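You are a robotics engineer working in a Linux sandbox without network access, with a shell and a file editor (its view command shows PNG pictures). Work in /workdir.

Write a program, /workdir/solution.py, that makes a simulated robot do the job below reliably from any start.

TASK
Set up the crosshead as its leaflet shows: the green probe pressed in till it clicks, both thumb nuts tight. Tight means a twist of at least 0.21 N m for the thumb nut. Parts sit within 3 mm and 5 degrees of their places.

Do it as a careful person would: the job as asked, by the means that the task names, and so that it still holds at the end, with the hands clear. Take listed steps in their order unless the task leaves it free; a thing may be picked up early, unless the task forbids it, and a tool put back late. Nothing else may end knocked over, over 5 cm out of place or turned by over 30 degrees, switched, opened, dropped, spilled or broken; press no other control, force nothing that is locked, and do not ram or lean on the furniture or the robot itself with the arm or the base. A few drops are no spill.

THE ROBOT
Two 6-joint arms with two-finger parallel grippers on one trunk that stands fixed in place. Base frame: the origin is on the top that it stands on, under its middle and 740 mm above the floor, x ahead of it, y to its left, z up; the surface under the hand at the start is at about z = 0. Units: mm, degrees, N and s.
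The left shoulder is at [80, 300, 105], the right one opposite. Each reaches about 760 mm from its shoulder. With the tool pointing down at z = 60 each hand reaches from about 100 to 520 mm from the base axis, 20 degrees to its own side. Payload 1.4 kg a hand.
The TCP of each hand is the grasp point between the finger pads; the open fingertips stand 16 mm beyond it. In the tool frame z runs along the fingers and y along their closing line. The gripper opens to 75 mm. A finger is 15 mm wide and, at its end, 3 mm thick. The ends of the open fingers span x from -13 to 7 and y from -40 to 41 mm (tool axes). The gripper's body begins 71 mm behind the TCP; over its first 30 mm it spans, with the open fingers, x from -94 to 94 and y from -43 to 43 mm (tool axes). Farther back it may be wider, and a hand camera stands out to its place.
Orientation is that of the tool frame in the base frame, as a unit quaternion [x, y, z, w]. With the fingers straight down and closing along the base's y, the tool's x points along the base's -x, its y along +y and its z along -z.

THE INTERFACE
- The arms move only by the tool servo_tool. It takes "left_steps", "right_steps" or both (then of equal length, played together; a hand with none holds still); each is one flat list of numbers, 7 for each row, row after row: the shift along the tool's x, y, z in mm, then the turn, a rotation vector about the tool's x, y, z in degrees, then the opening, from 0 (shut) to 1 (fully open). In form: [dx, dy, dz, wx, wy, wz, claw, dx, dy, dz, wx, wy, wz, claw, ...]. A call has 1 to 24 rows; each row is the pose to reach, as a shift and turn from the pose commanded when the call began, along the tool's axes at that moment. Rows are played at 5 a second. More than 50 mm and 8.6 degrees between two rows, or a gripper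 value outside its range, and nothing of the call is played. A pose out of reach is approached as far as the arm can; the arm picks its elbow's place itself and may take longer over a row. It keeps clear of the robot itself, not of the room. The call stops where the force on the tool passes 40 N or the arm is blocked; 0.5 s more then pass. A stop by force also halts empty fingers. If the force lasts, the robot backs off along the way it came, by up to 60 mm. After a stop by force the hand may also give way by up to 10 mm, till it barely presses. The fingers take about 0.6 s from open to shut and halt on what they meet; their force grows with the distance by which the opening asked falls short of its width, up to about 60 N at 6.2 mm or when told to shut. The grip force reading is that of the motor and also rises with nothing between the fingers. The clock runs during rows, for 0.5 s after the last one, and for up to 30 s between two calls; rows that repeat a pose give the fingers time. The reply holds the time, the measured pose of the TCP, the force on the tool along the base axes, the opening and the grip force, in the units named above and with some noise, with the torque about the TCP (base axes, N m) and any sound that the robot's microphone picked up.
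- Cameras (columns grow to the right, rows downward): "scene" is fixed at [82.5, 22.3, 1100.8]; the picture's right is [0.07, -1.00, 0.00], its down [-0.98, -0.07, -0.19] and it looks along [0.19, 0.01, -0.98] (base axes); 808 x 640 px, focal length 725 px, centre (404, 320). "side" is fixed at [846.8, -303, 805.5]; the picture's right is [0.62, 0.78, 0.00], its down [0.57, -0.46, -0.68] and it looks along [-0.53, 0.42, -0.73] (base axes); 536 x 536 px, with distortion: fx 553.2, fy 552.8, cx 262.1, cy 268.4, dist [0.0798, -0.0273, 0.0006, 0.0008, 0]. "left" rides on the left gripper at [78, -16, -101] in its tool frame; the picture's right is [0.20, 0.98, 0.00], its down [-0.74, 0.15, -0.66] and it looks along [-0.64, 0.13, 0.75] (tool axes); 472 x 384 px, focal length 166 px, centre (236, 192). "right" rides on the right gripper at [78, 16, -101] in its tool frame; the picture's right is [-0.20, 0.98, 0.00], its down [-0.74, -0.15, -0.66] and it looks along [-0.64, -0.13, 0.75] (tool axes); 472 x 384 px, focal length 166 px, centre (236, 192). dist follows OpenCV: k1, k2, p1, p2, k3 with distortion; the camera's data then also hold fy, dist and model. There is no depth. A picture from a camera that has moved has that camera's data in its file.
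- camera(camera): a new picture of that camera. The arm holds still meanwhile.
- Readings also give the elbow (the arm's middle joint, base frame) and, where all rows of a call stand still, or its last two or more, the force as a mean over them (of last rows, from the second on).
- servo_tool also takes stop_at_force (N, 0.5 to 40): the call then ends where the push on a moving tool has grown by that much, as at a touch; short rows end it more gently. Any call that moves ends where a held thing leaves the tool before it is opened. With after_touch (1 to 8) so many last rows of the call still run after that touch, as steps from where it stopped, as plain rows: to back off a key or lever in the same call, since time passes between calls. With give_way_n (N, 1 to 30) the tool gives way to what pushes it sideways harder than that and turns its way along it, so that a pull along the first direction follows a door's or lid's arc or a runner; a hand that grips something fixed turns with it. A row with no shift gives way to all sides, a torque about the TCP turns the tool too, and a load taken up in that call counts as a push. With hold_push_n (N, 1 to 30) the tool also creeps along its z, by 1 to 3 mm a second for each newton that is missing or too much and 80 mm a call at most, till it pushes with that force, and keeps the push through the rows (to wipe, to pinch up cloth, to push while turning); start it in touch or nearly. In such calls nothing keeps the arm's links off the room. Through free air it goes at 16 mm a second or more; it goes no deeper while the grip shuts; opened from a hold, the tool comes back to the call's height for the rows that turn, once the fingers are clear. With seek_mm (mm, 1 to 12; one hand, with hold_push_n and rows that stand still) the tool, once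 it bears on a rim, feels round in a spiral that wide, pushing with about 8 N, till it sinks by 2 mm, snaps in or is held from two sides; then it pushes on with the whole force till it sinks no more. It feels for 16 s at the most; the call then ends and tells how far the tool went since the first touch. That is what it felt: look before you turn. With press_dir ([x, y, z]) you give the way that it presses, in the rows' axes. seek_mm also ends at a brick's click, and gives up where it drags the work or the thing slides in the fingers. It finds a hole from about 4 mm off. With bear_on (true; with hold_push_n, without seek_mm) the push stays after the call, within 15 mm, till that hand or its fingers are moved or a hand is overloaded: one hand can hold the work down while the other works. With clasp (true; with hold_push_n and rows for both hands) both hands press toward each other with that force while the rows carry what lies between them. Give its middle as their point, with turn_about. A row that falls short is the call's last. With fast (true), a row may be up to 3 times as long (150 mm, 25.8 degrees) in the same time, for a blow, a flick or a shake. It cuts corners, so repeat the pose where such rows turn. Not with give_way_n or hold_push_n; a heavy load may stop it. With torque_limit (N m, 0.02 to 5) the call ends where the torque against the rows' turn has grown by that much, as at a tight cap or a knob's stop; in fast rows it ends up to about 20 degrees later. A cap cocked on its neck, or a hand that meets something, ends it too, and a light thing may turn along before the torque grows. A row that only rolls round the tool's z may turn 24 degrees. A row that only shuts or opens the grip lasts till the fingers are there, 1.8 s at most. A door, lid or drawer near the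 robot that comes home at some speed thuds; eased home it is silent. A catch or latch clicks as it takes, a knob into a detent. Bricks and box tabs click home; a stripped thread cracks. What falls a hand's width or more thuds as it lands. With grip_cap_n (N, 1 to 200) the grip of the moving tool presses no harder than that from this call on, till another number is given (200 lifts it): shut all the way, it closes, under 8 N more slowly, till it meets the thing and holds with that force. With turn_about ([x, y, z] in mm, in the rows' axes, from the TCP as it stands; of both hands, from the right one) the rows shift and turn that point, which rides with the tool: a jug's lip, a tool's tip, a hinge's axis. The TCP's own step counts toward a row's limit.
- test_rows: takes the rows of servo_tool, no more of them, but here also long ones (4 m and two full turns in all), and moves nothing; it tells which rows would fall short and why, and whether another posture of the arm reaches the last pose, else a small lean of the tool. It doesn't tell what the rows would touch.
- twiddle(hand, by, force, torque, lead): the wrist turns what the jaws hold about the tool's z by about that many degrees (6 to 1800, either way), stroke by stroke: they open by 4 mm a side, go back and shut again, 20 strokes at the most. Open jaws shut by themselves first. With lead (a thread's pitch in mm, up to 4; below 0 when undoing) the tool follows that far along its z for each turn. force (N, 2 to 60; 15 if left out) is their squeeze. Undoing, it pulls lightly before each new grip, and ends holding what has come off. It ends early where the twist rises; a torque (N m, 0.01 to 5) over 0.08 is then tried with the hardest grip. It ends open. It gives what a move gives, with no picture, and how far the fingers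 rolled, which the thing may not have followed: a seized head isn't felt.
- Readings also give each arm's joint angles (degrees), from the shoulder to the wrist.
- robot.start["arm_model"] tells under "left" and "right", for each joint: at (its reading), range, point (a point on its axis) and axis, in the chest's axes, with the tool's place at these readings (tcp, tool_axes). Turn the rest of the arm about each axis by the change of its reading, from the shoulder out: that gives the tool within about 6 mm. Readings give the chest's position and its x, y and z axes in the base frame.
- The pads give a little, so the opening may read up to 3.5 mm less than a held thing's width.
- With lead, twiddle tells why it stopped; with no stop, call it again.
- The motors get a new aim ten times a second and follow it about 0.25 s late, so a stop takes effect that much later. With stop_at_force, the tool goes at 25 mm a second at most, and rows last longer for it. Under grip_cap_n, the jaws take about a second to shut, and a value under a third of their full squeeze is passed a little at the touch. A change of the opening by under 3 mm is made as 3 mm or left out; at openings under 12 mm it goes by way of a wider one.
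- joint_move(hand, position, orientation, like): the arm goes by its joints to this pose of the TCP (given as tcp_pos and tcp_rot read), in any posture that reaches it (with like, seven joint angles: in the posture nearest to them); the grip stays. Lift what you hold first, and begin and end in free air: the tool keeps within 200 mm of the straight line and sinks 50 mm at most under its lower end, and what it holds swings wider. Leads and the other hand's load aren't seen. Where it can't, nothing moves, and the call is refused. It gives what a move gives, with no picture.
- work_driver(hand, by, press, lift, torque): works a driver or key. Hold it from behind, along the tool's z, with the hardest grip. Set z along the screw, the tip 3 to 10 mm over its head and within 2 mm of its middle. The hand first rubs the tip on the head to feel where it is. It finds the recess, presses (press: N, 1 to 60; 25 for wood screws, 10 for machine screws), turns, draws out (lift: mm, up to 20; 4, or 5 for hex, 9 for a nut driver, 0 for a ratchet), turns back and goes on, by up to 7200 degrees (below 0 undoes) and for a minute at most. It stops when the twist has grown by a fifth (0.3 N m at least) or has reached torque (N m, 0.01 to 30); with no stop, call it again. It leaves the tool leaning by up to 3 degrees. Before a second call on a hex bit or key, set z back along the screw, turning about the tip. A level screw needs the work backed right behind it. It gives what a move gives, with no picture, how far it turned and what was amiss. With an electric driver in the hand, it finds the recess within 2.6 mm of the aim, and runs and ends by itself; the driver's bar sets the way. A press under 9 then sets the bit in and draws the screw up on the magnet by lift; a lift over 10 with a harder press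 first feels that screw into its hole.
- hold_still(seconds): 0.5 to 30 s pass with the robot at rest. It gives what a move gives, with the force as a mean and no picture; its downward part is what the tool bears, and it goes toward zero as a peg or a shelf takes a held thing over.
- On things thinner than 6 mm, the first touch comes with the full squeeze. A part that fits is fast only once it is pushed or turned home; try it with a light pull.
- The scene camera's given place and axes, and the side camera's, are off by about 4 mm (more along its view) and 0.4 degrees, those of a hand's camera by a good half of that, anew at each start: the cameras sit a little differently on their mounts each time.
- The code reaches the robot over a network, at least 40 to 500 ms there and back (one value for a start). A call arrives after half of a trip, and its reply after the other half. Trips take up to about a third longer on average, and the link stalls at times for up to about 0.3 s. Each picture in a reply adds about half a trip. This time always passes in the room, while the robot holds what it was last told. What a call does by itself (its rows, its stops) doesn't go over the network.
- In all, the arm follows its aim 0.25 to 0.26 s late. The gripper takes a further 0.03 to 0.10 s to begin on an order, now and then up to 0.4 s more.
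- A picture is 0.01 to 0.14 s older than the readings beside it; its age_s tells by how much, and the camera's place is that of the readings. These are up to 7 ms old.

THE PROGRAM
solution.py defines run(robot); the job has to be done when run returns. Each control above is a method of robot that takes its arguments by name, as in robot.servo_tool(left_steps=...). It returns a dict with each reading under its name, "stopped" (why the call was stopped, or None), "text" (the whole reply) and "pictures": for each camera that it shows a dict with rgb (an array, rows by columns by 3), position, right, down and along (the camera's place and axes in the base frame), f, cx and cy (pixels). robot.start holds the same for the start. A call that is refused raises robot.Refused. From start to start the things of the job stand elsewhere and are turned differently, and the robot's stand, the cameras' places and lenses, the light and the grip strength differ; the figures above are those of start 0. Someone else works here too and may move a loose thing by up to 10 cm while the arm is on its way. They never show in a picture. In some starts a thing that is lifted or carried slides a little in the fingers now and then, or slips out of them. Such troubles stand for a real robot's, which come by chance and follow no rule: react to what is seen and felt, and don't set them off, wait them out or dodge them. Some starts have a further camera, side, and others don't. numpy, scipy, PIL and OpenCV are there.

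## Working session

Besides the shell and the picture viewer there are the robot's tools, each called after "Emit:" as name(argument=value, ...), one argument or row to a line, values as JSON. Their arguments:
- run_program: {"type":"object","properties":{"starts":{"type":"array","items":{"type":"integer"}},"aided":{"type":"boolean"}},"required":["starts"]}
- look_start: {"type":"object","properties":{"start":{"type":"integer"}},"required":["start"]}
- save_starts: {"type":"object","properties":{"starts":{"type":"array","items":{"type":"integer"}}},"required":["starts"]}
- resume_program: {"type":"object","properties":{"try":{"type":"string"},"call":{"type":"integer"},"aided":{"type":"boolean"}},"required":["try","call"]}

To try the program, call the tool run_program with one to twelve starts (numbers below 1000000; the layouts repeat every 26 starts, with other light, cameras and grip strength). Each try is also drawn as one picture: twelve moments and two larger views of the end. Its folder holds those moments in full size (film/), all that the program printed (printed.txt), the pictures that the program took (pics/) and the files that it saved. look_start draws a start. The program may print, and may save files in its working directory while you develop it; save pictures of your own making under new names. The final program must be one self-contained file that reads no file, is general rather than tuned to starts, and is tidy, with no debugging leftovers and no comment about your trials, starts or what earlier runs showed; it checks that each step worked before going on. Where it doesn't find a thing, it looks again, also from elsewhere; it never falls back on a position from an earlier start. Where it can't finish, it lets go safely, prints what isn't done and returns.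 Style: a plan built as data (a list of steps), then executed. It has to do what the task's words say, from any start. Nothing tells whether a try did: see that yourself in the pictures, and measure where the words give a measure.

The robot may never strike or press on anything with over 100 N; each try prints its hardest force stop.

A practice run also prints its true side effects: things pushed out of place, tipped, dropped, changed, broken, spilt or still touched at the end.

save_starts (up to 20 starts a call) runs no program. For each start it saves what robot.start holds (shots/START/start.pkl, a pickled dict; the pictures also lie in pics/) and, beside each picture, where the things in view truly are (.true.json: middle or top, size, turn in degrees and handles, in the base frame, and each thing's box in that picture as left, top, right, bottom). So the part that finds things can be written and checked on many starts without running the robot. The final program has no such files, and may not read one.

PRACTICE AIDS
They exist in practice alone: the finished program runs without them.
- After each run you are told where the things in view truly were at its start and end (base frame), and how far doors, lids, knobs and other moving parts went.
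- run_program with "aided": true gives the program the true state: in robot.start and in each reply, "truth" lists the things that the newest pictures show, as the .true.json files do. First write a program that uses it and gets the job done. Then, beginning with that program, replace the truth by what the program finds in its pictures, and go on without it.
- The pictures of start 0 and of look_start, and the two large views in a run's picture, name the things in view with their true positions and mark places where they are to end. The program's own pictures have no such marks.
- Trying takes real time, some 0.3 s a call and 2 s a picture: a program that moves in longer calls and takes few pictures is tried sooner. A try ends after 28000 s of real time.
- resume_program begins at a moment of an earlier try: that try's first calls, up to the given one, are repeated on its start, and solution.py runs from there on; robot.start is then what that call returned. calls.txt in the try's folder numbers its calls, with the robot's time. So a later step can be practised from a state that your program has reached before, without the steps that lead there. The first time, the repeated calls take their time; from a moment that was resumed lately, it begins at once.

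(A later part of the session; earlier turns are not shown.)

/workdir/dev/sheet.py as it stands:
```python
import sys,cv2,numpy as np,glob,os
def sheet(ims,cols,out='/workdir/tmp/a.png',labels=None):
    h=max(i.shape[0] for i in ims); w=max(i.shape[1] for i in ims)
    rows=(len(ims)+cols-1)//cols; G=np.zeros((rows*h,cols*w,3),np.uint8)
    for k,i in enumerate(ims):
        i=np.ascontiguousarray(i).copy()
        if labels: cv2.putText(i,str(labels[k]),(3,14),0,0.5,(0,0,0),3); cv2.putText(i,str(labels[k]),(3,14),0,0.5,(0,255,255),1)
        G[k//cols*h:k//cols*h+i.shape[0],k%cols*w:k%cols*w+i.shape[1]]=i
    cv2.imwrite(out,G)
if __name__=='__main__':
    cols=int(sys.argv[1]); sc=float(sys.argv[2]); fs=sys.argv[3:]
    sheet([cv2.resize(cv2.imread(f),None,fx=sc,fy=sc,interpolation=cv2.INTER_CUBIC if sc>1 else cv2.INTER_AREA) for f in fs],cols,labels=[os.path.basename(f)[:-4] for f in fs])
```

```bash
cd /workdir; sed -n '/RANGE/,$p' runs/074_start290/log.txt | cut -c1-420
```

```text
44 t110 RANGE [[-148.00 -88.00 2.00 -88.00 2.00 -118.00] [173.00 118.00 175.00 88.00 178.00 118.00]] [-148.  -88.    2.  -88.    2. -118.] [173.   118.   175.    86.56 178.   118.  ]
58 t110 hold sleeve right 9.56 tilt 5 [-0.92  0.   32.48] 10 20 bank -0.00
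60 t122 swept left [  0.2  -15.6   58.25 -30.5   90.37  -0.02] [-0.38  0.19 -0.76  0.15 -0.07  0.28] [ 0.47  0.54 -2.33] False
62 t128    play 25 q [ 34.59  -8.01 106.61  73.63  91.82  23.95] aim-q [ 0.12  0.46  0.15 -0.24  0.18  0.01] bias [ 0.1   0.15 -0.35  0.28  0.05  0.08] slack 13.181396974070097 gap 83.75 None [stopped clock right joints allow a turn about the tool's z of chest position chest axes] [34.60 -8.00 0.00 106.60 73.60 91.80 23.90]
62 t128 swept right [ 34.59  -8.01 106.61  73.63  91.82  23.95] [ 0.12  0.46  0.15 -0.24  0.18  0.01] [-0.55  0.43  1.68] False
63 t128 #13 locate sleeve agree 0.76 n 85
63 t128 sighted sleeve [ 157.27 -166.37   -2.13] [ 157.41 -166.42   -0.02] 0.65 [ 157.41 -166.08   -2.05] 0.75
64 t131    play 6 q [ 46.65 -19.81 132.17  60.58  92.37  35.81] aim-q [ 0.2   0.07  0.17 -0.54  0.42  0.15] bias [-0.01  0.22 -0.17  0.09  0.01 -0.08] slack 26.518428614778408 gap 47.85 None [stopped clock right joints allow a turn about the tool's z of chest position chest axes] [46.60 -19.80 0.00 132.20 60.60 92.40 35.80]
64 t131 swept right [ 46.65 -19.81 132.17  60.58  92.37  35.81] [ 0.2   0.07  0.17 -0.54  0.42  0.15] [-1.14 -0.39  0.92] False
65 t131 #14 locate sleeve agree 0.82 n 89
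65 t131 sighted sleeve [ 158.11 -166.6    -0.45] [ 157.5  -166.59   -0.  ] 0.82 [ 157.62 -166.61   -0.16] 0.84
65 t131 settling 4 [-1.35 -0.2   6.94] [ 0.2   0.07  0.17 -0.54  0.42  0.15] [0.6 0.8 1.2]
66 t133    play 1 q [ 46.78 -19.45 133.51  58.52  92.71  35.91] aim-q [-0.    0.15  0.16 -0.21  0.2   0.02] bias [-0.    0.25 -0.09 -0.17  0.14 -0.06] slack 28.254703149606648 gap 46.46 None [stopped clock right joints allow a turn about the tool's z of chest position chest axes] [46.80 -19.50 0.00 133.50 58.60 92.70 35.90]
66 t133 settling 4 [ 0.48  0.7  -0.13] [-0.    0.15  0.16 -0.21  0.2   0.02] [ 0.  -0.7  0.1]
67 t134    play 2 q [ 46.49 -18.56 135.93  55.56  92.4   35.89] aim-q [ 0.11  0.02  0.15 -0.17  0.35 -0.07] bias [-0.1   0.2  -0.06 -0.08  0.06 -0.13] slack 31.179015005035644 gap 43.43 None [stopped clock right joints allow a turn about the tool's z of chest position chest axes] [46.50 -18.60 0.00 135.90 55.60 92.40 35.90]
67 t134 settling 4 [-0.08  0.23  3.1 ] [ 0.11  0.02  0.15 -0.17  0.35 -0.07] [-1.8 -1.9 -1.7]
68 t135    play 1 q [ 46.77 -18.65 136.76  54.81  92.82  36.  ] aim-q [ 0.04  0.02  0.09 -0.39  0.13 -0.25] bias [-0.02 -0.03 -0.06 -0.02  0.17 -0.17] slack 32.14356414079236 gap 42.53 None [stopped clock right joints allow a turn about the tool's z of chest position chest axes] [46.80 -18.60 0.00 136.70 54.80 92.80 36.00]
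68 t135 settling 4 [-0.53 -1.   -0.33] [ 0.04  0.02  0.09 -0.39  0.13 -0.25] [0.6 1.2 0.7]
68 t135 at grasp [ 0.7  -0.8   0.27  0.34  0.08  0.03] [0.6 1.2 0.7]
69 t136    play 1 q [ 46.81 -18.62 136.74  54.73  92.73  35.92] aim-q [-0.01 -0.01  0.11 -0.31  0.21 -0.17] bias [-0.09 -0.06 -0.09 -0.12  0.02 -0.27] slack 32.14356414079236 gap 42.53 None [stopped clock right joints allow a turn about the tool's z of chest position chest axes] [46.80 -18.60 0.00 136.70 54.70 92.70 35.90]
69 t136 shut 53.50 49.60 [ 0.6  -0.34  0.3   0.23  0.08 -0.09] [-0.25 -0.68  0.25]
70 t138    play 3 q [ 46.5  -18.89 132.94  59.51  92.73  35.56] aim-q [ 0.32 -1.07 -0.86  0.82  0.23  0.09] bias [-0.09 -0.06 -0.09 -0.12  0.02 -0.27] slack 26.230262112892312 gap 48.23 None [stopped clock right joints allow a turn about the tool's z of chest position chest axes] [46.50 -18.90 0.00 132.90 59.50 92.70 35.60]
71 t138 #15 grip sleeve agree 0.88 n 83
72 t142    play 16 q [25.39  6.54 94.71 71.07 90.2   5.07] aim-q [ 0.12 -0.1   0.55 -1.17  0.41 -0.1 ] bias [ 0.07 -0.55 -0.43  0.33  0.03 -0.09] slack 16.65555894788774 gap 84.32 None [stopped clock right joints allow a turn about the tool's z of chest position chest axes] [25.40 6.50 0.00 94.70 71.10 90.20 5.10]
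72 t142 swept right [25.39  6.54 94.71 71.07 90.2   5.07] [ 0.12 -0.1   0.55 -1.17  0.41 -0.1 ] [-1.91 -1.58  4.79] True
73 t142 #16 locate block agree 0.63 n 162
73 t142 #17 locate block agree 0.63 n 168
73 t142 #18 grip sleeve agree 0.74 n 85
74 t145    play 4 q [25.7   5.55 95.9  69.64 90.48  5.15] aim-q [-0.    0.86  1.83 -2.37  0.43 -0.19] bias [ 0.22 -0.4   0.04 -0.45  0.18  0.02] slack 19.300391092658543 gap 86.04 None [stopped clock right joints allow a turn about the tool's z of chest position chest axes] [25.70 5.60 0.00 95.90 69.60 90.50 5.20]
75 t145 #19 locate block agree 0.64 n 166
75 t145 settling 4 [-0.18 -0.08 13.96] [-0.    0.86  1.83 -2.37  0.43 -0.19] [0.4 0.1 9.3]
76 t146    play 2 q [25.78  5.33 96.32 69.15 90.58  5.18] aim-q [ 0.04  1.66  2.89 -3.42  0.34 -0.2 ] bias [ 0.13  0.24  0.99 -1.48  0.21 -0.  ] slack 20.83007883964865 gap 86.77 None [stopped clock right joints allow a turn about the tool's z of chest position chest axes] [25.80 5.30 0.00 96.30 69.20 90.60 5.20]
76 t146 settling 4 [ 0.26  0.12 13.13] [ 0.04  1.66  2.89 -3.42  0.34 -0.2 ] [ 0.5  1.2 15.8]
77 t148    play 2 q [25.78  4.81 96.99 68.4  90.75  5.11] aim-q [-0.01  2.91  3.24 -3.71  0.09 -0.17] bias [ 0.11  0.97  2.01 -2.52  0.17 -0.02] slack 21.870157445763567 gap 87.09 None [stopped clock right joints allow a turn about the tool's z of chest position chest axes] [25.80 4.80 0.00 97.00 68.40 90.70 5.10]
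77 t148 settling 4 [ 1.13 -0.21 12.52] [-0.01  2.91  3.24 -3.71  0.09 -0.17] [-0.1  0.7 19.2]
78 t149    play 2 q [25.66  4.67 97.3  68.06 90.62  5.16] aim-q [ 0.06  4.09  3.55 -3.95 -0.08 -0.17] bias [ 0.08  2.01  2.63 -3.11  0.03  0.01] slack 22.46011146213212 gap 87.22 None [stopped clock right joints allow a turn about the tool's z of chest position chest axes] [25.70 4.60 0.00 97.30 68.10 90.60 5.20]
78 t149 settling 4 [ 1.38 -0.14 11.81] [ 0.06  4.09  3.55 -3.95 -0.08 -0.17] [-1.2  1.5 22.5]
79 t150    play 2 q [25.75  4.96 97.35 67.97 90.81  5.26] aim-q [ 0.07  4.93  3.93 -4.25 -0.4  -0.28] bias [ 0.13  3.14  3.06 -3.5  -0.03  0.  ] slack 22.84474489850613 gap 87.18 None [stopped clock right joints allow a turn about the tool's z of chest position chest axes] [25.80 4.90 0.00 97.40 68.00 90.80 5.30]
79 t150 settling 4 [ 1.57 -0.28 10.23] [ 0.07  4.93  3.93 -4.25 -0.4  -0.28] [-2.8 -1.8 24.1]
80 t151    play 3 q [25.91  6.15 94.47 70.93 90.85  5.24] aim-q [-0.09 -0.43 -1.22  0.37  0.09 -0.16] bias [ 0.13  0.24  0.99 -1.48  0.21 -0.  ] slack 15.262960622310928 gap 84.35 None [stopped clock right joints allow a turn about the tool's z of chest position chest axes] [25.90 6.10 0.00 94.40 70.90 90.80 5.20]
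80 t151 TROUBLE the right hand was held back clock: 151.4
left_tcp_pos: [223.6, 300.7, 805.9]
left_tcp_rot: [-0.003, 0.105, -0.001, 0.994]
left_contact_force: [-0.8, 0.0, -0.4]
left_wrist_torque: [0.02, -0.04, 0.0]
left_width: 75.0
left_finger_force: 0.1
left_joint angles: [0.1, -15.7, 0.0, 58.2, -30.5, 90.3, 0.0]
left_elbow: [9.1, 300.0, 359.0]
right_tcp_pos: [322.0, -171.0, 137.1]
right_tcp_rot: [-0.178, 0.981, 0.012, 0.073]
right_contact_force: [-3.9, -1.9, -6.9]
right_wrist_torque: [-0.03, -0.04, 0.02]
right_width: 53.5
right_finger_force: 50.1
right_joint angles: [25.9, 6.1, 0.0, 94.4, 70.9, 90.8, 5.2]
right_elbow: [102.9, -278.9, 368.1]
right joints allow a turn about the tool's z of: [120.0, -130.0]
chest position: [0.1, 0.1, 105.0]
chest axes: [[1.0, 0.0, -0.0001], [0.0, 1.0, 0.0], [0.0001, 0.0, 1.0]]
80 t151 END real 140
```

```bash
cd /workdir; sed -n '1,/RANGE/p' runs/074_start290/log.txt | grep -E "block|rack|leaflet|calibrated" | cut -c1-220; grep -n "STUDS\b" src/b_shapes.py; sed -n '/^TOP/,/^RACK/p' src/b_shapes.py | head -40; ls runs/074_start290/*.jpg | tr '\n' ' '; python dev/sheet.py 4 1 runs/074_start290/f00[1-6].jpg runs/074_start290/f016.jpg runs/074_start290/f019.jpg
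```

```text
3 t11 block [0.48 0.48 0.47 0.45] [1.00 0.98 0.47 0.00]
3 t11 rack 0.80 [ 425.21 -369.83] 160.00
3 t11 leaflet 0.40 [ 501.71 -206.64] 24.00
6 t19 block [0.71 0.76 0.72 0.70] [1.00 0.89 0.23 0.04]
6 t19 leaflet 0.67 [ 573.89 -250.53] 24.00
19 t59 #1 locate block agree 0.79 n 220
19 t59 calibrated right True [-0.06  0.25  0.72  2.22  0.15  0.77] [-0.    1.48  0.82  0.02 -1.2  -0.  ] [-4.34  0.39  0.56 -0.09 -0.03 -0.01] [  76.82   17.54 -101.48]
21 t62 #2 locate block agree 0.77 n 237
21 t62 calibrated right True [-0.46 -0.3   0.9   2.87 -0.18  0.34] [-0.24  1.69  0.68  0.01 -0.56  0.05] [-0.3   3.48 -0.3  -0.16 -0.17 -0.12] [  76.88   17.53 -101.43]
23 t66 #3 locate block agree 0.67 n 231
23 t66 calibrated right True [-0.18  0.72 -0.08  3.39  0.04  0.54] [-0.21  1.82  0.32 -0.46 -1.06  0.19] [-0.77  3.85 -2.69 -0.06 -0.56 -0.04] [  76.7    17.71 -101.53]
25 t70 #4 locate block agree 0.68 n 237
25 t70 calibrated right True [-0.2   0.27  0.01  3.46 -0.02  0.51] [-0.04  1.05  0.33 -0.55 -0.99  0.26] [-0.03  4.26 -3.32 -0.11 -0.64 -0.05] [  76.6    17.84 -101.59]
27 t74 #5 locate block agree 0.77 n 219
27 t74 calibrated right True [-0.16  0.36 -0.14  3.49 -0.    0.52] [-0.04  1.09  0.41 -0.44 -0.95  0.29] [-0.71  4.13 -3.04 -0.07 -0.57 -0.04] [  76.58   17.97 -101.58]
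29 t78 #6 locate block agree 0.85 n 180
29 t78 calibrated right True [-0.1   0.4  -0.01  3.44  0.    0.49] [-0.07  1.15  0.33 -0.6  -1.05  0.26] [-0.34  4.37 -2.28  0.07 -0.68 -0.03] [  76.43   18.06 -101.68]
34 t92 #7 locate block agree 0.69 n 227
34 t92 calibrated left True [ 1.16 -0.51  1.    0.87  0.86 -1.  ] [ 0.02  1.5   0.8  -0.06 -1.24  0.01] [-6.08  3.69 -1.21  0.09 -0.26 -0.29] [ 80.62 -15.75 -99.66]
36 t95 #8 locate block agree 0.83 n 223
36 t95 calibrated left True [ 0.69 -0.49  0.74  0.96  0.18 -0.99] [-0.13  1.72  0.45  0.07 -0.79  0.18] [-6.6   4.16 -3.67  0.38 -0.48 -0.17] [ 80.58 -15.75 -99.69]
38 t98 #9 locate block agree 0.85 n 186
38 t98 calibrated left True [ 0.48 -0.3   0.64  1.04 -0.28 -0.97] [-0.09  1.39  0.56  0.16 -0.85  0.15] [-5.64  4.69 -4.11  0.46 -0.79 -0.12] [ 80.57 -15.65 -99.72]
40 t103 #10 locate block agree 0.88 n 189
40 t103 calibrated left True [ 0.5  -0.16  0.45  1.16 -0.27 -0.87] [-0.03  1.34  0.58  0.19 -0.8   0.17] [-5.03  4.86 -4.7   0.45 -0.9  -0.13] [ 80.6  -15.63 -99.7 ]
42 t107 #11 locate block agree 0.75 n 231
42 t107 calibrated left True [ 0.3  -0.32  0.42  1.19 -0.38 -0.99] [-0.07  1.09  0.35 -0.02 -0.96  0.17] [-6.06  3.84 -6.19  0.55 -1.02 -0.08] [ 80.52 -15.54 -99.77]
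44 t110 #12 locate block agree 0.68 n 232
44 t110 calibrated left True [ 0.45 -0.09 -0.09  1.24 -0.38 -0.77] [ 0.02  1.01  0.58  0.05 -0.64  0.01] [-5.19  7.12 -7.23  0.81 -0.97 -0.11] [ 80.53 -15.7  -99.74]
90:STUDS = [(0, 42), (0, -42)]
94:    cones=[(x, y, TOP, STUD_TOP, 4, 4) for x, y in STUDS] + [(x, y, 10, 15, 7, 7) for x in (-61, 61) for y in (-74, 74)],
TOP = 70.0
STUD_TOP = TOP + 80
HEATER_HOLES = [(40, 40), (40, -40), (-40, 40), (-40, -40)]
STUDS = [(0, 42), (0, -42)]
PROBE_HOLE = (-42, 0)

BLOCK = Shape(
    cones=[(x, y, TOP, STUD_TOP, 4, 4) for x, y in STUDS] + [(x, y, 10, 15, 7, 7) for x in (-61, 61) for y in (-74, 74)],
    boxes=[(0, 0, 0, 10, 73, 85.3), (0, 0, 0, TOP, 58, 58), (75, 0, 12, TOP - 2, 17, 26)],
    bores=[(0, 0, TOP - 30, TOP + 1, 21.7), (*PROBE_HOLE, TOP - 26, TOP + 1, 2.6)]
    + [(x, y, TOP - 38, TOP + 1, 5) for x, y in HEATER_HOLES],
    rims=[(0, 0, TOP, 21.7, 1), (*PROBE_HOLE, TOP, 2.56, 1)]
    + [(x, y, TOP, 4.92, 1) for x, y in HEATER_HOLES],
    outlines=[(TOP, 58, 58, -1), (10, 73, 85.3, 0)])

SHAPES = {
    "sleeve": turned_shape([(0, 30, 21, 21), (30, 40, 27, 27)], [(29, 41, 12.5)], [(39.3, 27), (40, 13.1)],
                           under=[(0.4, 20.8), (30.4, 26.8)]),
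    "guider": turned_shape([(0, 10, 12, 12), (10, 20, 15, 15), (20, 43, 11.1, 2.9)], [],
                           [(0.6, 11.6), (10.8, 14.4), (20.2, 14.8), (20.8, 10.9), (43, 3.1)],
                           [(0, 10, 12, 12), (10, 20, 14.7, 14.7), (20, 43, 11.1, 3)]),
    "ring": turned_shape([(0, 16, 27, 27)], [(-1, 17, 15.6)], [(0.4, 26.8), (0.2, 15.7), (15.5, 26.9), (16, 15.9)],
                         [(0, 16, 26.7, 26.7)]),
    "carrier": turned_shape([(0, 5, 15, 15), (5, 22, 27, 27)], [(-1, 23, 11.5), (12, 23, 16.5)],
                            [(5.7, 26.3), (21.7, 26.7), (21.7, 16.3)], [(5, 22, 26.6, 26.6)], [(0.2, 14.8)]),
    "die": turned_shape([(0, 17, 16, 16), (17, 26, 9, 9)], [], [(17, 16), (26, 8.6), (26, 2.3)], under=[(0.4, 15.8)]),
    "heater": turned_shape([(0, 37, 4.8, 4.8), (37, 58, 8, 8)], [], [(0.8, 4.7), (37.9, 8), (57.4, 8.1), (58.4, 4.5)],
                           [(1, 37, 4.85, 4.85), (38, 57, 8, 8)], spacing=1.5),
    "probe": turned_shape([(0, 2, 1.1, 2.3), (2, 24, 2.3, 2.3), (24, 46, 6.8, 6.8)], [],
                          [(0, 1.1), (24.1, 6.8), (46, 6.8)], [(2, 24, 2.25, 2.25), (24, 46, 6.9, 6.9)], spacing=1.5),
    "plate": Shape(boxes=[(0, 0, 0, 10, 58, 21)], bores=[(0, 0, -1, 11, 10.5), (42, 0, -1, 11, 4.6), (-42, 0, -1, 11, 4.6)],
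                   rims=[(0, 0, 10, 10.5, 0), (42, 0, 10, 4.6, 0), (-42, 0, 10, 4.6, 0)],
                   outlines=[(10, 58, 21, 0), (0, 58, 21, 0)]),
    "collar": turned_shape([(0, 9, 11, 11)], [(-1, 10, 4.4)], [(8.8, 11), (9, 4.4)],
                           under=[(0.2, 11), (0, 4.4)], spacing=1.5),
    "nut": turned_shape([(0, 4, 8, 8), (4, 14, 15, 15)], [(-1, 15, 4)], [(5.5, 14), (13.7, 14.5), (14.5, 3.9)],
                        [(4, 13, 14.5, 14.5)], [(0.2, 8), (0, 3.9)]),
}

TUMBLES = {  # the tilts at which a part may come to rest when it falls over
runs/074_start290/f001.jpg runs/074_start290/f002.jpg runs/074_start290/f003.jpg runs/074_start290/f004.jpg runs/074_start290/f005.jpg runs/074_start290/f006.jpg runs/074_start290/f007.jpg runs/074_start290/f008.jpg runs/074_start290/f009.jpg runs/074_start290/f010.jpg runs/074_start290/f011.jpg runs/074_start290/f012.jpg runs/074_start290/f013.jpg runs/074_start290/f014.jpg runs/074_start290/f015.jpg runs/074_start290/f016.jpg runs/074_start290/f017.jpg runs/074_start290/f018.jpg runs/074_start290/f019.jpg 
```

View /workdir/tmp/a.png

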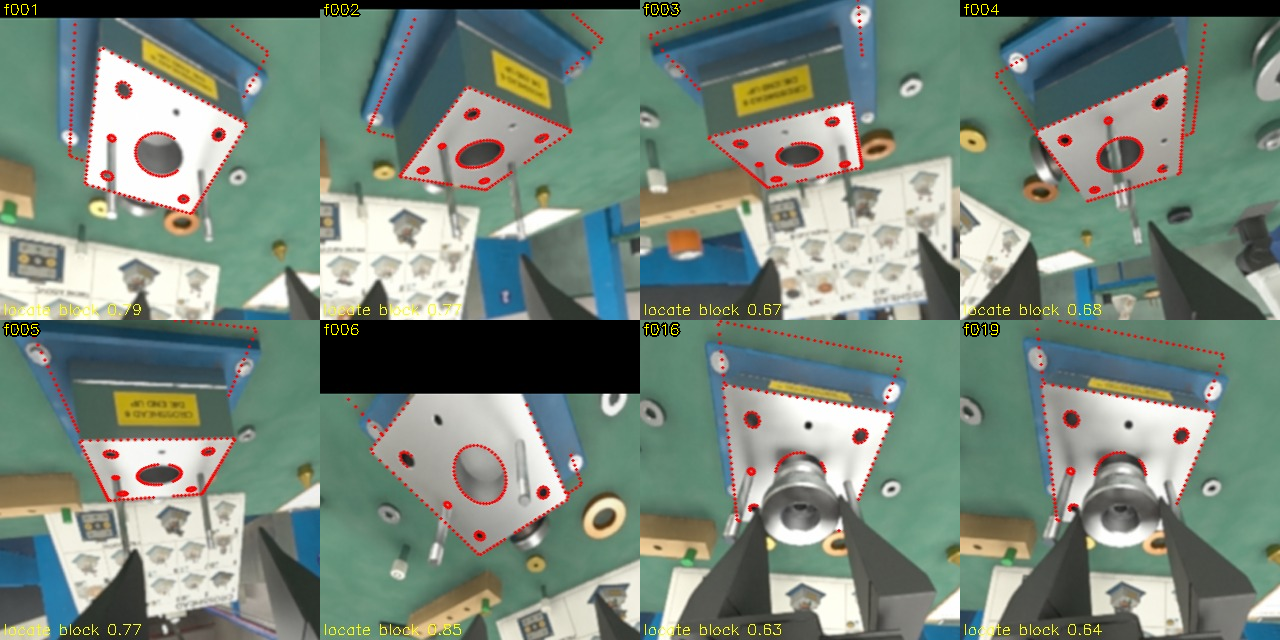

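```bash
cd /workdir; cat src/c_sight.py | sed -n 1,164p; grep -n "hole" src/f_survey.py; ls dev | tr '\n' ' '; ls runs/*/fits.pkl | wc -l; nproc
```

```text
# ---------------------------------------------------------------- pictures


def sample(image, uv, mode=cv2.INTER_LINEAR):
    """The image's values at an array of pixel positions."""
    shape = uv.shape[:-1]
    uv = uv.reshape(-1, 2).astype(np.float32)
    grid = np.resize(uv, (len(uv) // 1024 + 1, 1024, 2))
    values = cv2.remap(image, grid, None, mode, borderMode=cv2.BORDER_REPLICATE)
    return values.reshape((-1,) + image.shape[2:])[:len(uv)].reshape(shape + image.shape[2:])


def camera_pose(picture):
    u, _, v = np.linalg.svd(np.array([picture[k] for k in ("right", "down", "along")], float).T)
    return pose(u @ v, picture["position"])


class View:
    """A picture, the best known pose of its camera, and the solids that hide part of it."""

    def __init__(self, picture, T, hiders=()):
        self.T, self.hiders = T, list(hiders)
        self.focal = np.array([picture["f"], picture.get("fy", picture["f"])])
        self.centre = np.array([picture["cx"], picture["cy"]]) - 0.5
        rgb = np.asarray(picture["rgb"], np.float32)
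        if picture.get("dist") is not None:
            K = np.array([[self.focal[0], 0, self.centre[0]], [0, self.focal[1], self.centre[1]], [0, 0, 1]])
            rgb = cv2.undistort(rgb, K, np.array(picture["dist"], float))
        self.rgb = cv2.GaussianBlur(rgb, (0, 0), 0.6)
        r, g, b = np.moveaxis(self.rgb, -1, 0)
        self.tones = np.dstack([(r + g + b) / 3, 1.3 * (r - g), 0.6 * (r + g) - 1.2 * b])
        self.size = np.array(rgb.shape[1::-1])

    def pixels(self, points):
        """Pixel positions of points of the camera's frame."""
        return self.centre + self.focal * points[..., :2] / np.maximum(points[..., 2:], 1)

    def project(self, points):
        return self.pixels(carry(inverse(self.T), points))

    def inside(self, uv, border=3):
        return ((uv > border) & (uv < self.size - 1 - border)).all(-1)

    def on_level(self, uv, z):
        """Where the rays through pixels meet a level plane."""
        rays = np.concatenate([(uv - self.centre) / self.focal, np.ones_like(uv[..., :1])], -1) @ self.T[:3, :3].T
        return self.T[:3, 3] + rays * (z - self.T[2, 3]) / np.minimum(rays[..., 2:], -1e-3)

    def hidden(self, points, solids, margin):
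        """Which points of the base frame lie behind one of the solids, given as (shape, pose)."""
        eye = self.T[:3, 3]
        rays, length = unit(eye - points), norm(eye - points, axis=1)
        found = np.zeros(len(points), bool)
        for shape, T in solids:
            middle, reach = carry(T, shape.middle), shape.reach + max(margin, 0)
            along = ((middle - points) * rays).sum(1)
            near = (norm(middle - points - along[:, None] * rays, axis=1) < reach) & (along > -reach) & ~found
            if near.any():
                s = along[near, None] + np.arange(-reach, reach, 2.0)
                d = shape.distance(carry(inverse(T), points[near, None] + s[..., None] * rays[near, None]))
                found[near] = ((d < np.minimum(margin, s / 3 - 0.7)) & (s > 0) & (s < length[near, None] - 20)).any(1)
        return found


@dataclass
class Fit:
    """Where a shape and its pivot were seen, and how well its edges agreed with the picture."""

    T: np.ndarray
    pivot: np.ndarray
    agreement: float
    count: int
    information: np.ndarray


class Outline:
    """The edges of a shape that a view should show if the shape stood near a pose."""

    def __init__(self, view, shape, T, others=()):
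        points, tangents, contrasts = shape.edges(carry(inverse(T), view.T[:3, 3]))
        placed = carry(T, points)
        seen = view.inside(view.project(placed)) & ~view.hidden(placed, [(shape, T)], -0.3)
        seen &= ~view.hidden(placed, [*view.hiders, *others], 1.5)
        self.view, self.points, self.tangents, self.contrasts = view, points[seen], tangents[seen], contrasts[seen]

    def at(self, T):
        """Pixel positions and normals of the edges, for one pose of the shape or many."""
        M = inverse(self.view.T) @ T
        R = np.swapaxes(M[..., :3, :3], -1, -2)
        points = self.points @ R + M[..., None, :3, 3]
        uv = self.view.pixels(points)
        along = unit(self.view.pixels(points + 0.1 * self.tangents @ R) - uv)
        return uv, np.stack([-along[..., 1], along[..., 0]], -1)

    def strength(self, step):
        """Edge strength of steps in tone across the edges (first axis: the edges)."""
        contrast = self.contrasts.reshape((-1,) + (1,) * (step.ndim - 2))
        return np.where(contrast == 0, norm(step, axis=-1), contrast * step[..., 0])

    def scores(self, poses, blur):
        """How well each pose lays the edges on steps of the picture, from 0 to 1."""
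        tones = cv2.GaussianBlur(self.view.tones, (0, 0), blur)
        uv, normal = (np.swapaxes(a, 0, 1) for a in self.at(poses))
        along = normal[..., ::-1] * (1, -1)
        across, beside = (sample(tones, uv + blur * d) - sample(tones, uv - blur * d) for d in (normal, along))
        return np.tanh(np.maximum(self.strength(across) - norm(beside, axis=-1), 0) / 18).mean(0)

    def measure(self, T, reach):
        """For each edge point the offset of the nearest clear step, and whether there is one."""
        uv, normal = self.at(T)
        s = np.arange(-reach - 1, reach + 1.01, 0.5)
        tones = sample(self.view.tones, uv[:, None] + normal[:, None] * s[:, None], cv2.INTER_CUBIC)
        g, s = self.strength(tones[:, 2:] - tones[:, :-2]), s[2:-2]
        before, peak, after = g[:, :-2], g[:, 1:-1], g[:, 2:]
        merit = np.where((peak >= before) & (peak > after), np.minimum(peak, 12 + 0.3 * peak), 0)
        i, k = np.arange(len(g)), (merit * np.exp(-(s / reach) ** 2)).argmax(1)
        before, peak, after = before[i, k], peak[i, k], after[i, k]
        offset = s[k] + 0.25 * np.clip((before - after) / np.minimum(before - 2 * peak + after, -1e-6), -1, 1)
        return uv + normal * offset[:, None], normal, np.where(merit[i, k] > 4, np.minimum(peak / 15, 1), 0)


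def fit_shape(view, shape, T, spread, pivot=None, start=None, others=(), reaches=(3, 2, 1.5, 1.5)):
    """Fits a shape's edges to a view.

    The shape is expected at T, give or take `spread` along and about the axes of `pivot`.
    """
    pivot = T if pivot is None else pivot
    tail, spread = inverse(pivot) @ T, np.maximum(spread, 1e-3)
    x = np.zeros(6) if start is None else untwist(inverse(pivot) @ start @ inverse(tail))
    outline = Outline(view, shape, pivot @ twist(x) @ tail, others)
    if len(outline.points) < 12:
        return Fit(T, pivot, 0.0, 0, np.zeros((6, 6)))
    for reach in reaches:
        target, normal, weight = outline.measure(pivot @ twist(x) @ tail, reach)
        for scale in (reach / 2, reach / 3, reach / 4):
            poses = np.array([pivot @ twist(x + d) @ tail for d in np.vstack([np.zeros(6), 0.01 * np.eye(6)])])
            errors = ((outline.at(poses)[0] - target) * normal).sum(-1)
            error, J = errors[0], (errors[1:] - errors[0]).T / 0.01
            w = weight / (1 + (error / scale) ** 2) ** 2
            information = J.T @ (w[:, None] * J)
            x = x - np.linalg.solve(information + np.diag(spread ** -2.0), J.T @ (w * error) + x / spread ** 2)
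    agreement = float(np.mean(np.sqrt(weight) * (np.abs(error) < 0.7)))
    return Fit(pivot @ twist(x) @ tail, pivot @ twist(x), agreement, len(error), information)


def shifts(T, span, step, yaws=(0,), plane=np.eye(4)):
    """Poses round T, shifted along the x and y axes of a plane."""
    offsets = np.arange(-span, span + 0.1, step)
    turns = pose(about(2, np.array(yaws, float)) @ T[:3, :3], T[:3, 3])
    return (pose(p=lattice(offsets, offsets, [0]) @ plane[:3, :3].T)[:, None] @ turns).reshape(-1, 4, 4)


def search_shape(view, shape, T, spread, guesses, blur=1.2, tries=3, **options):
    """Fits a shape from the best few of many guessed poses."""
    outline = Outline(view, shape, T, options.get("others", ()))
    if len(outline.points) < 12:
        return Fit(T, T, 0.0, 0, np.zeros((6, 6)))
    scores, middles = outline.scores(guesses, blur), view.project(guesses[:, :3, 3])
    fits = []
    for _ in range(tries):
        best = scores.argmax()
        fits.append(fit_shape(view, shape, T, spread, start=guesses[best], **options))
        scores[norm(middles - middles[best], axis=1) < 2.5 * blur] = -1
    return max(fits, key=lambda f: f.agreement * min(1, f.count / (0.7 * len(outline.points))))
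28:            "hole": ramp(grey / brightest, 0.85, 0.6), "shade": ramp(grey / brightest, 0.9, 0.75),
60:    Look("sleeve", [("steel", circles(40, 17, 24), 1), ("ground", circles(40, 32), 0.7), ("hole", circles(30, 1), 0.7)]),
71:    Look("collar", [("steel", circles(9, 7.7), 0.9), ("hole", circles(9, 1), 1), ("ground", circles(9, 15), 0.8)]),
72:    Look("nut", [("warm", circles(14, 7, 12), 1), ("face", circles(14, 7, 11), 1), ("hole", circles(14, 1), 1),
107:                                ("hole", lattice([0], np.linspace(-190, 190, 20), np.linspace(20, 160, 8)), 0.12)],
__pycache__ build.py cal2.py cal3.py cal4.py calstudy.py e1.py e10.py e11.py e12.py e13.py e14.py e15.py e16.py e17.py e2.py e3.py e4.py e5.py e6.py e7.py e8.py e9.py ed.py fake.py fit2.py fit3.py fitparts.py hooks.py lg.sh lib.py lint.py p.sh sheet.py t1.py t10.py t100.py t11.py t12.py t13.py t14.py t15.py t16.py t17.py t18.py t19.py t2.py t20.py t21.py t22.py t23.py t24.py t25.py t26.py t27.py t28.py t29.py t3.py t30.py t31.py t32.py t33.py t34.py t35.py t36.py t37.py t38.py t39.py t4.py t40.py t41.py t42.py t43.py t44.py t45.py t46.py t5.py t50.py t6.py t60.py t61.py t62.py t63.py t64.py t65.py t66.py t7.py t70.py t71.py t8.py t9.py t90.py t91.py t92.py t93.py t93b.py t94.py t94b.py t95.py t96.py t97.py t98.py t99.py tr.sh tw.py x0.py x1.py x2.py zoom.py 198
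2
```

```bash
cd /workdir; cat runs/074_start290/pics/026_right.json; cat dev/t94b.py | head -30; grep -h " block \[" runs/*/log.txt | awk '{$1="";$2="";print}' | sort | uniq | tail -150 | cut -c1-70 | paste - - | head -80
```

```text
import glob,os,json,cv2,numpy as np,sys
def pics(s):
    r='runs/066_start%d'%s
    calls=[l.split() for l in open(r+'/calls.txt')]
    fs=sorted(glob.glob(r+'/pics/*.png'),key=lambda f:int(os.path.basename(f).split('_')[0]))
    fs=[f for f in fs if not os.path.basename(f).startswith('000')]
    return [(int(c[0]),f) for c,f in zip([c for c in calls if c[3]=='camera'],fs)]
def tile(s,call,after=False):
    P=pics(s); c,f=[p for p in P if p[0]>=call][0] if after else [p for p in P if p[0]<call and 'scene' not in p[1]][-1]
    im=cv2.imread(f); im=cv2.resize(im[20:330,60:420] if 'scene' not in f else im,(300,258),interpolation=cv2.INTER_AREA); cv2.putText(im,'%d c%d (%d)'%(s,c,call),(4,16),0,.55,(0,255,255),2); return im
ev=eval(sys.argv[1]); T=[tile(*e) for e in ev]
while len(T)%6: T.append(0*T[0])
cv2.imwrite('tmp/a.png',np.vstack([np.hstack(T[i:i+6]) for i in range(0,len(T),6)]))
  block [0.84 0.60 0.77 0.60] [0.95 0.81 0.00 0.91]	  block [0.84 0.61 0.79 0.61] [0.95 0.79 0.00 0.91]
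  block [0.84 0.61 0.88 0.61] [0.00 0.42 1.00 0.20]	  block [0.84 0.63 0.89 0.63] [0.00 0.95 1.00 0.97]
  block [0.84 0.64 0.81 0.63] [1.00 0.88 0.00 1.00]	  block [0.85 0.60 0.79 0.60] [0.95 0.80 0.00 0.91]
  block [0.85 0.64 0.81 0.68] [1.00 0.96 0.00 1.00]	  block [0.85 0.66 0.89 0.65] [0.00 1.00 1.00 1.00]
  block [0.86 0.63 0.81 0.66] [1.00 1.00 0.00 1.00]	  block [0.86 0.63 0.82 0.63] [1.00 0.82 0.00 0.89]
  block [0.86 0.63 0.84 0.64] [1.00 0.85 0.00 0.80]	  block [0.86 0.67 0.83 0.69] [1.00 1.00 0.00 1.00]
  block [0.87 0.59 0.84 0.61] [1.00 0.89 0.00 1.00]	  block [0.87 0.61 0.83 0.61] [1.00 0.92 0.00 0.99]
  block [0.87 0.61 0.83 0.62] [1.00 0.63 0.00 0.72]	  block [0.87 0.63 0.82 0.64] [1.00 0.72 0.00 0.97]
  block [0.87 0.63 0.82 0.66] [1.00 1.00 0.00 1.00]	  block [0.87 0.64 0.84 0.65] [1.00 1.00 0.00 1.00]
  block [0.87 0.68 0.84 0.72] [1.00 1.00 0.00 1.00]	  block [0.88 0.61 0.84 0.60] [1.00 0.83 0.00 0.90]
  block [0.88 0.61 0.84 0.62] [1.00 0.47 0.00 0.62]	  block [0.88 0.61 0.84 0.64] [1.00 0.08 0.00 0.89]
  block [0.88 0.61 0.86 0.63] [1.00 0.69 0.00 1.00]	  block [0.88 0.63 0.83 0.63] [1.00 0.91 0.00 0.99]
  block [0.88 0.63 0.85 0.63] [1.00 0.35 0.00 0.31]	  block [0.88 0.64 0.83 0.63] [1.00 1.00 0.00 0.99]
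  block [0.88 0.64 0.85 0.66] [1.00 0.85 0.00 0.80]	  block [0.88 0.65 0.83 0.65] [1.00 0.97 0.00 1.00]
  block [0.88 0.65 0.84 0.64] [1.00 0.97 0.00 1.00]	  block [0.88 0.65 0.84 0.65] [1.00 0.97 0.00 1.00]
  block [0.88 0.66 0.84 0.67] [1.00 0.89 0.00 0.95]	  block [0.88 0.67 0.84 0.67] [1.00 0.82 0.00 1.00]
  block [0.89 0.60 0.84 0.61] [1.00 0.45 0.00 0.66]	  block [0.89 0.60 0.86 0.61] [1.00 0.06 0.00 0.10]
  block [0.89 0.61 0.82 0.62] [1.00 0.45 0.00 1.00]	  block [0.89 0.61 0.85 0.60] [1.00 0.81 0.00 0.88]
  block [0.89 0.61 0.86 0.60] [1.00 0.81 0.00 0.88]	  block [0.89 0.63 0.85 0.63] [1.00 0.55 0.00 0.74]
  block [0.89 0.63 0.85 0.64] [1.00 0.86 0.00 0.99]	  block [0.89 0.64 0.85 0.64] [1.00 0.85 0.00 0.99]
  block [0.89 0.64 0.85 0.65] [1.00 1.00 0.00 1.00]	  block [0.89 0.64 0.86 0.64] [1.00 0.23 0.00 0.64]
  block [0.89 0.64 0.86 0.67] [1.00 1.00 0.00 1.00]	  block [0.89 0.65 0.84 0.64] [1.00 0.97 0.00 1.00]
  block [0.89 0.65 0.84 0.65] [1.00 1.00 0.00 1.00]	  block [0.89 0.65 0.86 0.68] [1.00 0.94 0.00 1.00]
  block [0.89 0.66 0.86 0.68] [1.00 0.97 0.00 0.92]	  block [0.89 0.66 0.86 0.68] [1.00 0.99 0.00 1.00]
  block [0.89 0.68 0.86 0.65] [1.00 0.00 0.00 0.53]	  block [0.89 0.68 0.86 0.72] [1.00 1.00 0.00 1.00]
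  block [0.90 0.59 0.87 0.60] [1.00 0.00 0.00 0.08]	  block [0.90 0.63 0.86 0.63] [1.00 0.55 0.00 0.74]
  block [0.90 0.63 0.87 0.64] [1.00 0.77 0.00 0.93]	  block [0.90 0.65 0.86 0.65] [1.00 1.00 0.00 1.00]
  block [0.90 0.65 0.86 0.68] [1.00 1.00 0.00 1.00]	  block [0.90 0.66 0.88 0.69] [1.00 1.00 0.00 1.00]
  block [0.90 0.68 0.84 0.66] [1.00 0.00 0.00 0.11]	  block [0.91 0.58 0.84 0.59] [1.00 0.46 0.00 0.62]
  block [0.91 0.60 0.87 0.60] [1.00 0.28 0.00 0.66]	  block [0.91 0.60 0.88 0.60] [1.00 0.28 0.00 0.66]
  block [0.91 0.61 0.86 0.60] [1.00 1.00 0.00 1.00]	  block [0.91 0.62 0.88 0.62] [1.00 0.67 0.00 0.96]
  block [0.91 0.64 0.85 0.64] [1.00 0.53 0.00 0.75]	  block [0.91 0.64 0.86 0.64] [1.00 0.52 0.00 0.75]
  block [0.91 0.64 0.87 0.66] [1.00 1.00 0.00 1.00]	  block [0.91 0.64 0.89 0.64] [1.00 1.00 0.00 0.87]
  block [0.91 0.66 0.84 0.66] [1.00 1.00 0.00 0.77]	  block [0.91 0.66 0.87 0.68] [1.00 1.00 0.00 1.00]
  block [0.91 0.66 0.87 0.69] [1.00 1.00 0.00 1.00]	  block [0.91 0.66 0.89 0.66] [1.00 1.00 0.00 1.00]
  block [0.91 0.66 0.89 0.69] [1.00 1.00 0.00 1.00]	  block [0.91 0.68 0.89 0.72] [1.00 1.00 0.00 1.00]
  block [0.92 0.62 0.89 0.62] [1.00 0.67 0.00 0.95]	  block [0.92 0.62 0.90 0.64] [1.00 0.64 0.00 0.98]
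  block [0.92 0.63 0.90 0.63] [1.00 0.88 0.00 0.79]	  block [0.92 0.64 0.86 0.64] [1.00 0.53 0.00 0.74]
  block [0.92 0.64 0.87 0.65] [1.00 0.13 0.00 0.44]	  block [0.92 0.64 0.88 0.65] [1.00 0.13 0.00 0.43]
  block [0.92 0.64 0.89 0.65] [1.00 0.13 0.00 0.44]	  block [0.92 0.64 0.89 0.69] [1.00 0.66 0.00 0.74]
  block [0.92 0.65 0.88 0.69] [1.00 0.69 0.00 0.79]	  block [0.92 0.66 0.86 0.69] [1.00 1.00 0.00 1.00]
  block [0.92 0.66 0.87 0.64] [1.00 0.00 0.00 0.02]	  block [0.92 0.66 0.88 0.66] [1.00 0.16 0.00 0.38]
  block [0.92 0.66 0.95 0.66] [0.00 1.00 1.00 0.72]	  block [0.92 0.67 0.86 0.66] [1.00 1.00 0.00 0.85]
  block [0.92 0.67 0.95 0.66] [0.00 1.00 1.00 0.72]	  block [0.92 0.70 0.90 0.70] [1.00 1.00 0.00 0.93]
  block [0.92 0.71 0.89 0.74] [1.00 0.98 0.00 0.86]	  block [0.93 0.61 0.87 0.62] [1.00 0.03 0.00 0.33]
  block [0.93 0.63 0.89 0.63] [1.00 0.88 0.00 0.79]	  block [0.93 0.63 0.89 0.64] [1.00 0.97 0.00 1.00]
  block [0.93 0.63 0.89 0.65] [1.00 0.97 0.00 1.00]	  block [0.93 0.64 0.89 0.63] [1.00 1.00 0.00 0.99]
  block [0.93 0.64 0.90 0.64] [1.00 0.82 0.00 0.56]	  block [0.93 0.64 0.90 0.65] [1.00 0.87 0.00 0.95]
  block [0.93 0.65 0.90 0.69] [1.00 0.69 0.00 0.77]	  block [0.93 0.66 0.88 0.69] [1.00 0.97 0.00 1.00]
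  block [0.93 0.66 0.89 0.69] [1.00 0.95 0.00 1.00]	  block [0.93 0.66 0.90 0.68] [1.00 0.00 0.00 0.91]
  block [0.93 0.67 0.88 0.67] [1.00 0.61 0.00 0.74]	  block [0.93 0.68 0.90 0.68] [1.00 0.97 0.00 1.00]
  block [0.93 0.73 0.90 0.74] [1.00 0.47 0.00 1.00]	  block [0.94 0.62 0.88 0.62] [1.00 0.03 0.00 0.37]
  block [0.94 0.62 0.90 0.63] [1.00 0.87 0.00 1.00]	  block [0.94 0.63 0.91 0.62] [1.00 0.90 0.00 0.77]
  block [0.94 0.64 0.90 0.64] [1.00 0.81 0.00 0.56]	  block [0.94 0.64 0.91 0.64] [1.00 0.81 0.00 0.55]
  block [0.94 0.64 0.93 0.66] [1.00 0.97 0.00 1.00]	  block [0.94 0.65 0.89 0.65] [1.00 0.00 0.00 0.20]
  block [0.94 0.65 0.89 0.69] [1.00 0.70 0.00 0.77]	  block [0.94 0.65 0.91 0.64] [1.00 0.37 0.00 0.59]
  block [0.94 0.69 0.91 0.70] [1.00 1.00 0.00 1.00]	  block [0.94 0.70 0.91 0.73] [1.00 0.98 0.00 0.82]
  block [0.94 0.72 0.89 0.68] [1.00 0.09 0.00 0.61]	  block [0.95 0.62 0.90 0.63] [1.00 0.87 0.00 1.00]
  block [0.95 0.65 0.90 0.65] [1.00 0.00 0.00 0.20]	  block [0.95 0.65 0.92 0.66] [1.00 0.43 0.00 0.78]
  block [0.95 0.66 0.90 0.65] [1.00 0.03 0.00 0.75]	  block [0.95 0.66 0.92 0.71] [1.00 1.00 0.00 1.00]
  block [0.95 0.67 0.89 0.68] [1.00 1.00 0.00 0.74]	  block [0.95 0.68 0.89 0.68] [1.00 1.00 0.00 0.74]
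  block [0.95 0.71 0.91 0.68] [1.00 0.10 0.00 0.75]	  block [0.95 0.71 0.93 0.68] [1.00 0.10 0.00 0.75]
  block [0.96 0.62 0.92 0.63] [1.00 0.41 0.00 0.88]	  block [0.96 0.63 0.90 0.63] [1.00 0.30 0.00 0.54]
  block [0.96 0.63 0.92 0.64] [1.00 0.41 0.00 0.88]	  block [0.96 0.63 0.93 0.64] [1.00 0.43 0.00 0.87]
  block [0.96 0.64 0.90 0.63] [1.00 0.31 0.00 0.54]	  block [0.96 0.64 0.92 0.64] [1.00 1.00 0.00 1.00]
  block [0.96 0.64 0.93 0.64] [1.00 0.92 0.00 0.90]	  block [0.96 0.65 0.92 0.66] [1.00 0.43 0.00 0.78]
  block [0.96 0.65 0.93 0.64] [1.00 0.36 0.00 0.61]	  block [0.96 0.65 0.93 0.65] [1.00 0.00 0.00 0.33]
  block [0.96 0.65 0.93 0.65] [1.00 0.00 0.00 0.36]	  block [0.96 0.65 0.93 0.65] [1.00 0.00 0.00 0.37]
  block [0.96 0.65 0.93 0.65] [1.00 0.78 0.00 0.92]	  block [0.96 0.65 0.93 0.65] [1.00 0.78 0.00 0.95]
  block [0.96 0.68 0.92 0.66] [1.00 0.00 0.00 0.55]	  block [0.96 0.68 0.93 0.68] [1.00 0.79 0.00 0.92]
  block [0.96 0.72 0.92 0.69] [1.00 0.29 0.00 0.33]	  block [0.97 0.64 0.93 0.64] [1.00 1.00 0.00 0.92]
  block [0.97 0.65 0.93 0.65] [1.00 0.77 0.00 0.92]	  block [0.97 0.67 0.93 0.65] [1.00 0.00 0.00 0.18]
  block [0.97 0.69 0.95 0.69] [1.00 0.99 0.00 1.00]	  block [0.97 0.72 0.93 0.70] [1.00 0.10 0.00 0.61]
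  block [0.98 0.66 0.94 0.66] [1.00 1.00 0.00 0.69]	  block [0.98 0.66 0.94 0.67] [1.00 0.13 0.00 0.82]
  block [0.98 0.67 0.96 0.66] [1.00 1.00 0.00 0.69]	  block [324.27 121.53 -0. ]cat: runs/074_start290/pics/026_right.json: No such file or directory
```

```bash
cd /workdir; python dev/sheet.py 3 0.62 runs/073_start290/pics/005_scene.png runs/073_start290/pics/009_scene.png runs/073_start290/pics/013_scene.png; ls runs/074_start290/pics | tr '\n' ' '; cat runs/073_start290/pics/026_right.json; cat dev/lib.py | head -30; ls -d runs/*/pics | wc -l
```

```text
000_left.json 000_left.png 000_right.json 000_right.png 000_scene.json 000_scene.png 000_side.json 000_side.png 005_scene.json 005_scene.png 009_scene.json 009_scene.png 013_scene.json 013_scene.png 017_scene.json 017_scene.png 018_side.json 018_side.png 023_scene.json 023_scene.png 027_right.json 027_right.png 030_right.json 030_right.png 032_right.json 032_right.png 035_right.json 035_right.png 037_right.json 037_right.png 040_right.json 040_right.png 047_left.json 047_left.png 049_left.json 049_left.png 052_left.json 052_left.png 054_left.json 054_left.png 057_left.json 057_left.png 059_left.json 059_left.png 081_right.json 081_right.png 083_right.json 083_right.png 090_right.json 090_right.png 093_right.json 093_right.png 095_right.json 095_right.png {"position": [150.8, -239.3, 293.5], "right": [-0.5055, 0.8541, 0.1221], "down": [0.2786, 0.0276, 0.96], "along": [0.8166, 0.5194, -0.2519], "f": 165.6, "cx": 236.0, "cy": 192.0, "age_s": 0.091}import glob as _g, sys as _s
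_s.path.insert(0,'/workdir/dev')
for _f in sorted(_g.glob('/workdir/src/*.py')): exec(compile(open(_f).read(),_f,'exec'))
def dbg(*a): pass
def dbg_fit(*a): pass
import pickle, json, os, glob, time
from sheet import sheet
from x1 import truth, start, loadlog, loadpics
np.set_printoptions(precision=2,suppress=True,linewidth=200)
def overlay(view,items,centre=None,half=40,k=5):
    """items: (shape,T,colour)"""
    c=view.project(carry(items[0][1],UP*items[0][0].height/2)) if centre is None else centre
    M=np.array([[k,0,k*(half-c[0])],[0,k,k*(half-c[1])]],float)
    im=cv2.warpAffine((255*(np.clip(view.rgb,0,255)/255)**.75).astype(np.uint8)[:,:,::-1].copy(),M,(int(2*half*k),int(2*half*k)),flags=cv2.INTER_CUBIC)
    for sh,T,col in items:
        o=Outline(view,sh,T,[(a,b) for a,b,_ in items if b is not T])
        if len(o.points):
            for p in o.at(T)[0]@M[:,:2].T+M[:,2]: cv2.circle(im,tuple(np.round(p*4).astype(int)),5,col,-1,cv2.LINE_AA,2)
    return im
def loadstate(run,k,s=None):
    import re
    s=int(re.search(r'start(\d+)',run).group(1)) if s is None else s
    import types
    class R: pass
    try: R.start=start(s)
    except Exception: R.start=None
    R.Refused=Exception
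    R.test_rows=staticmethod(lambda **k:{'text':''})
    d=dict(SHAPES,BLOCK=BLOCK,RACK=RACK,POST=POST,LEAFLET=LEAFLET,ARM_BASE=ARM_BASE,robot=R,reply=R.start,table=None)
    G=globals()
38
```

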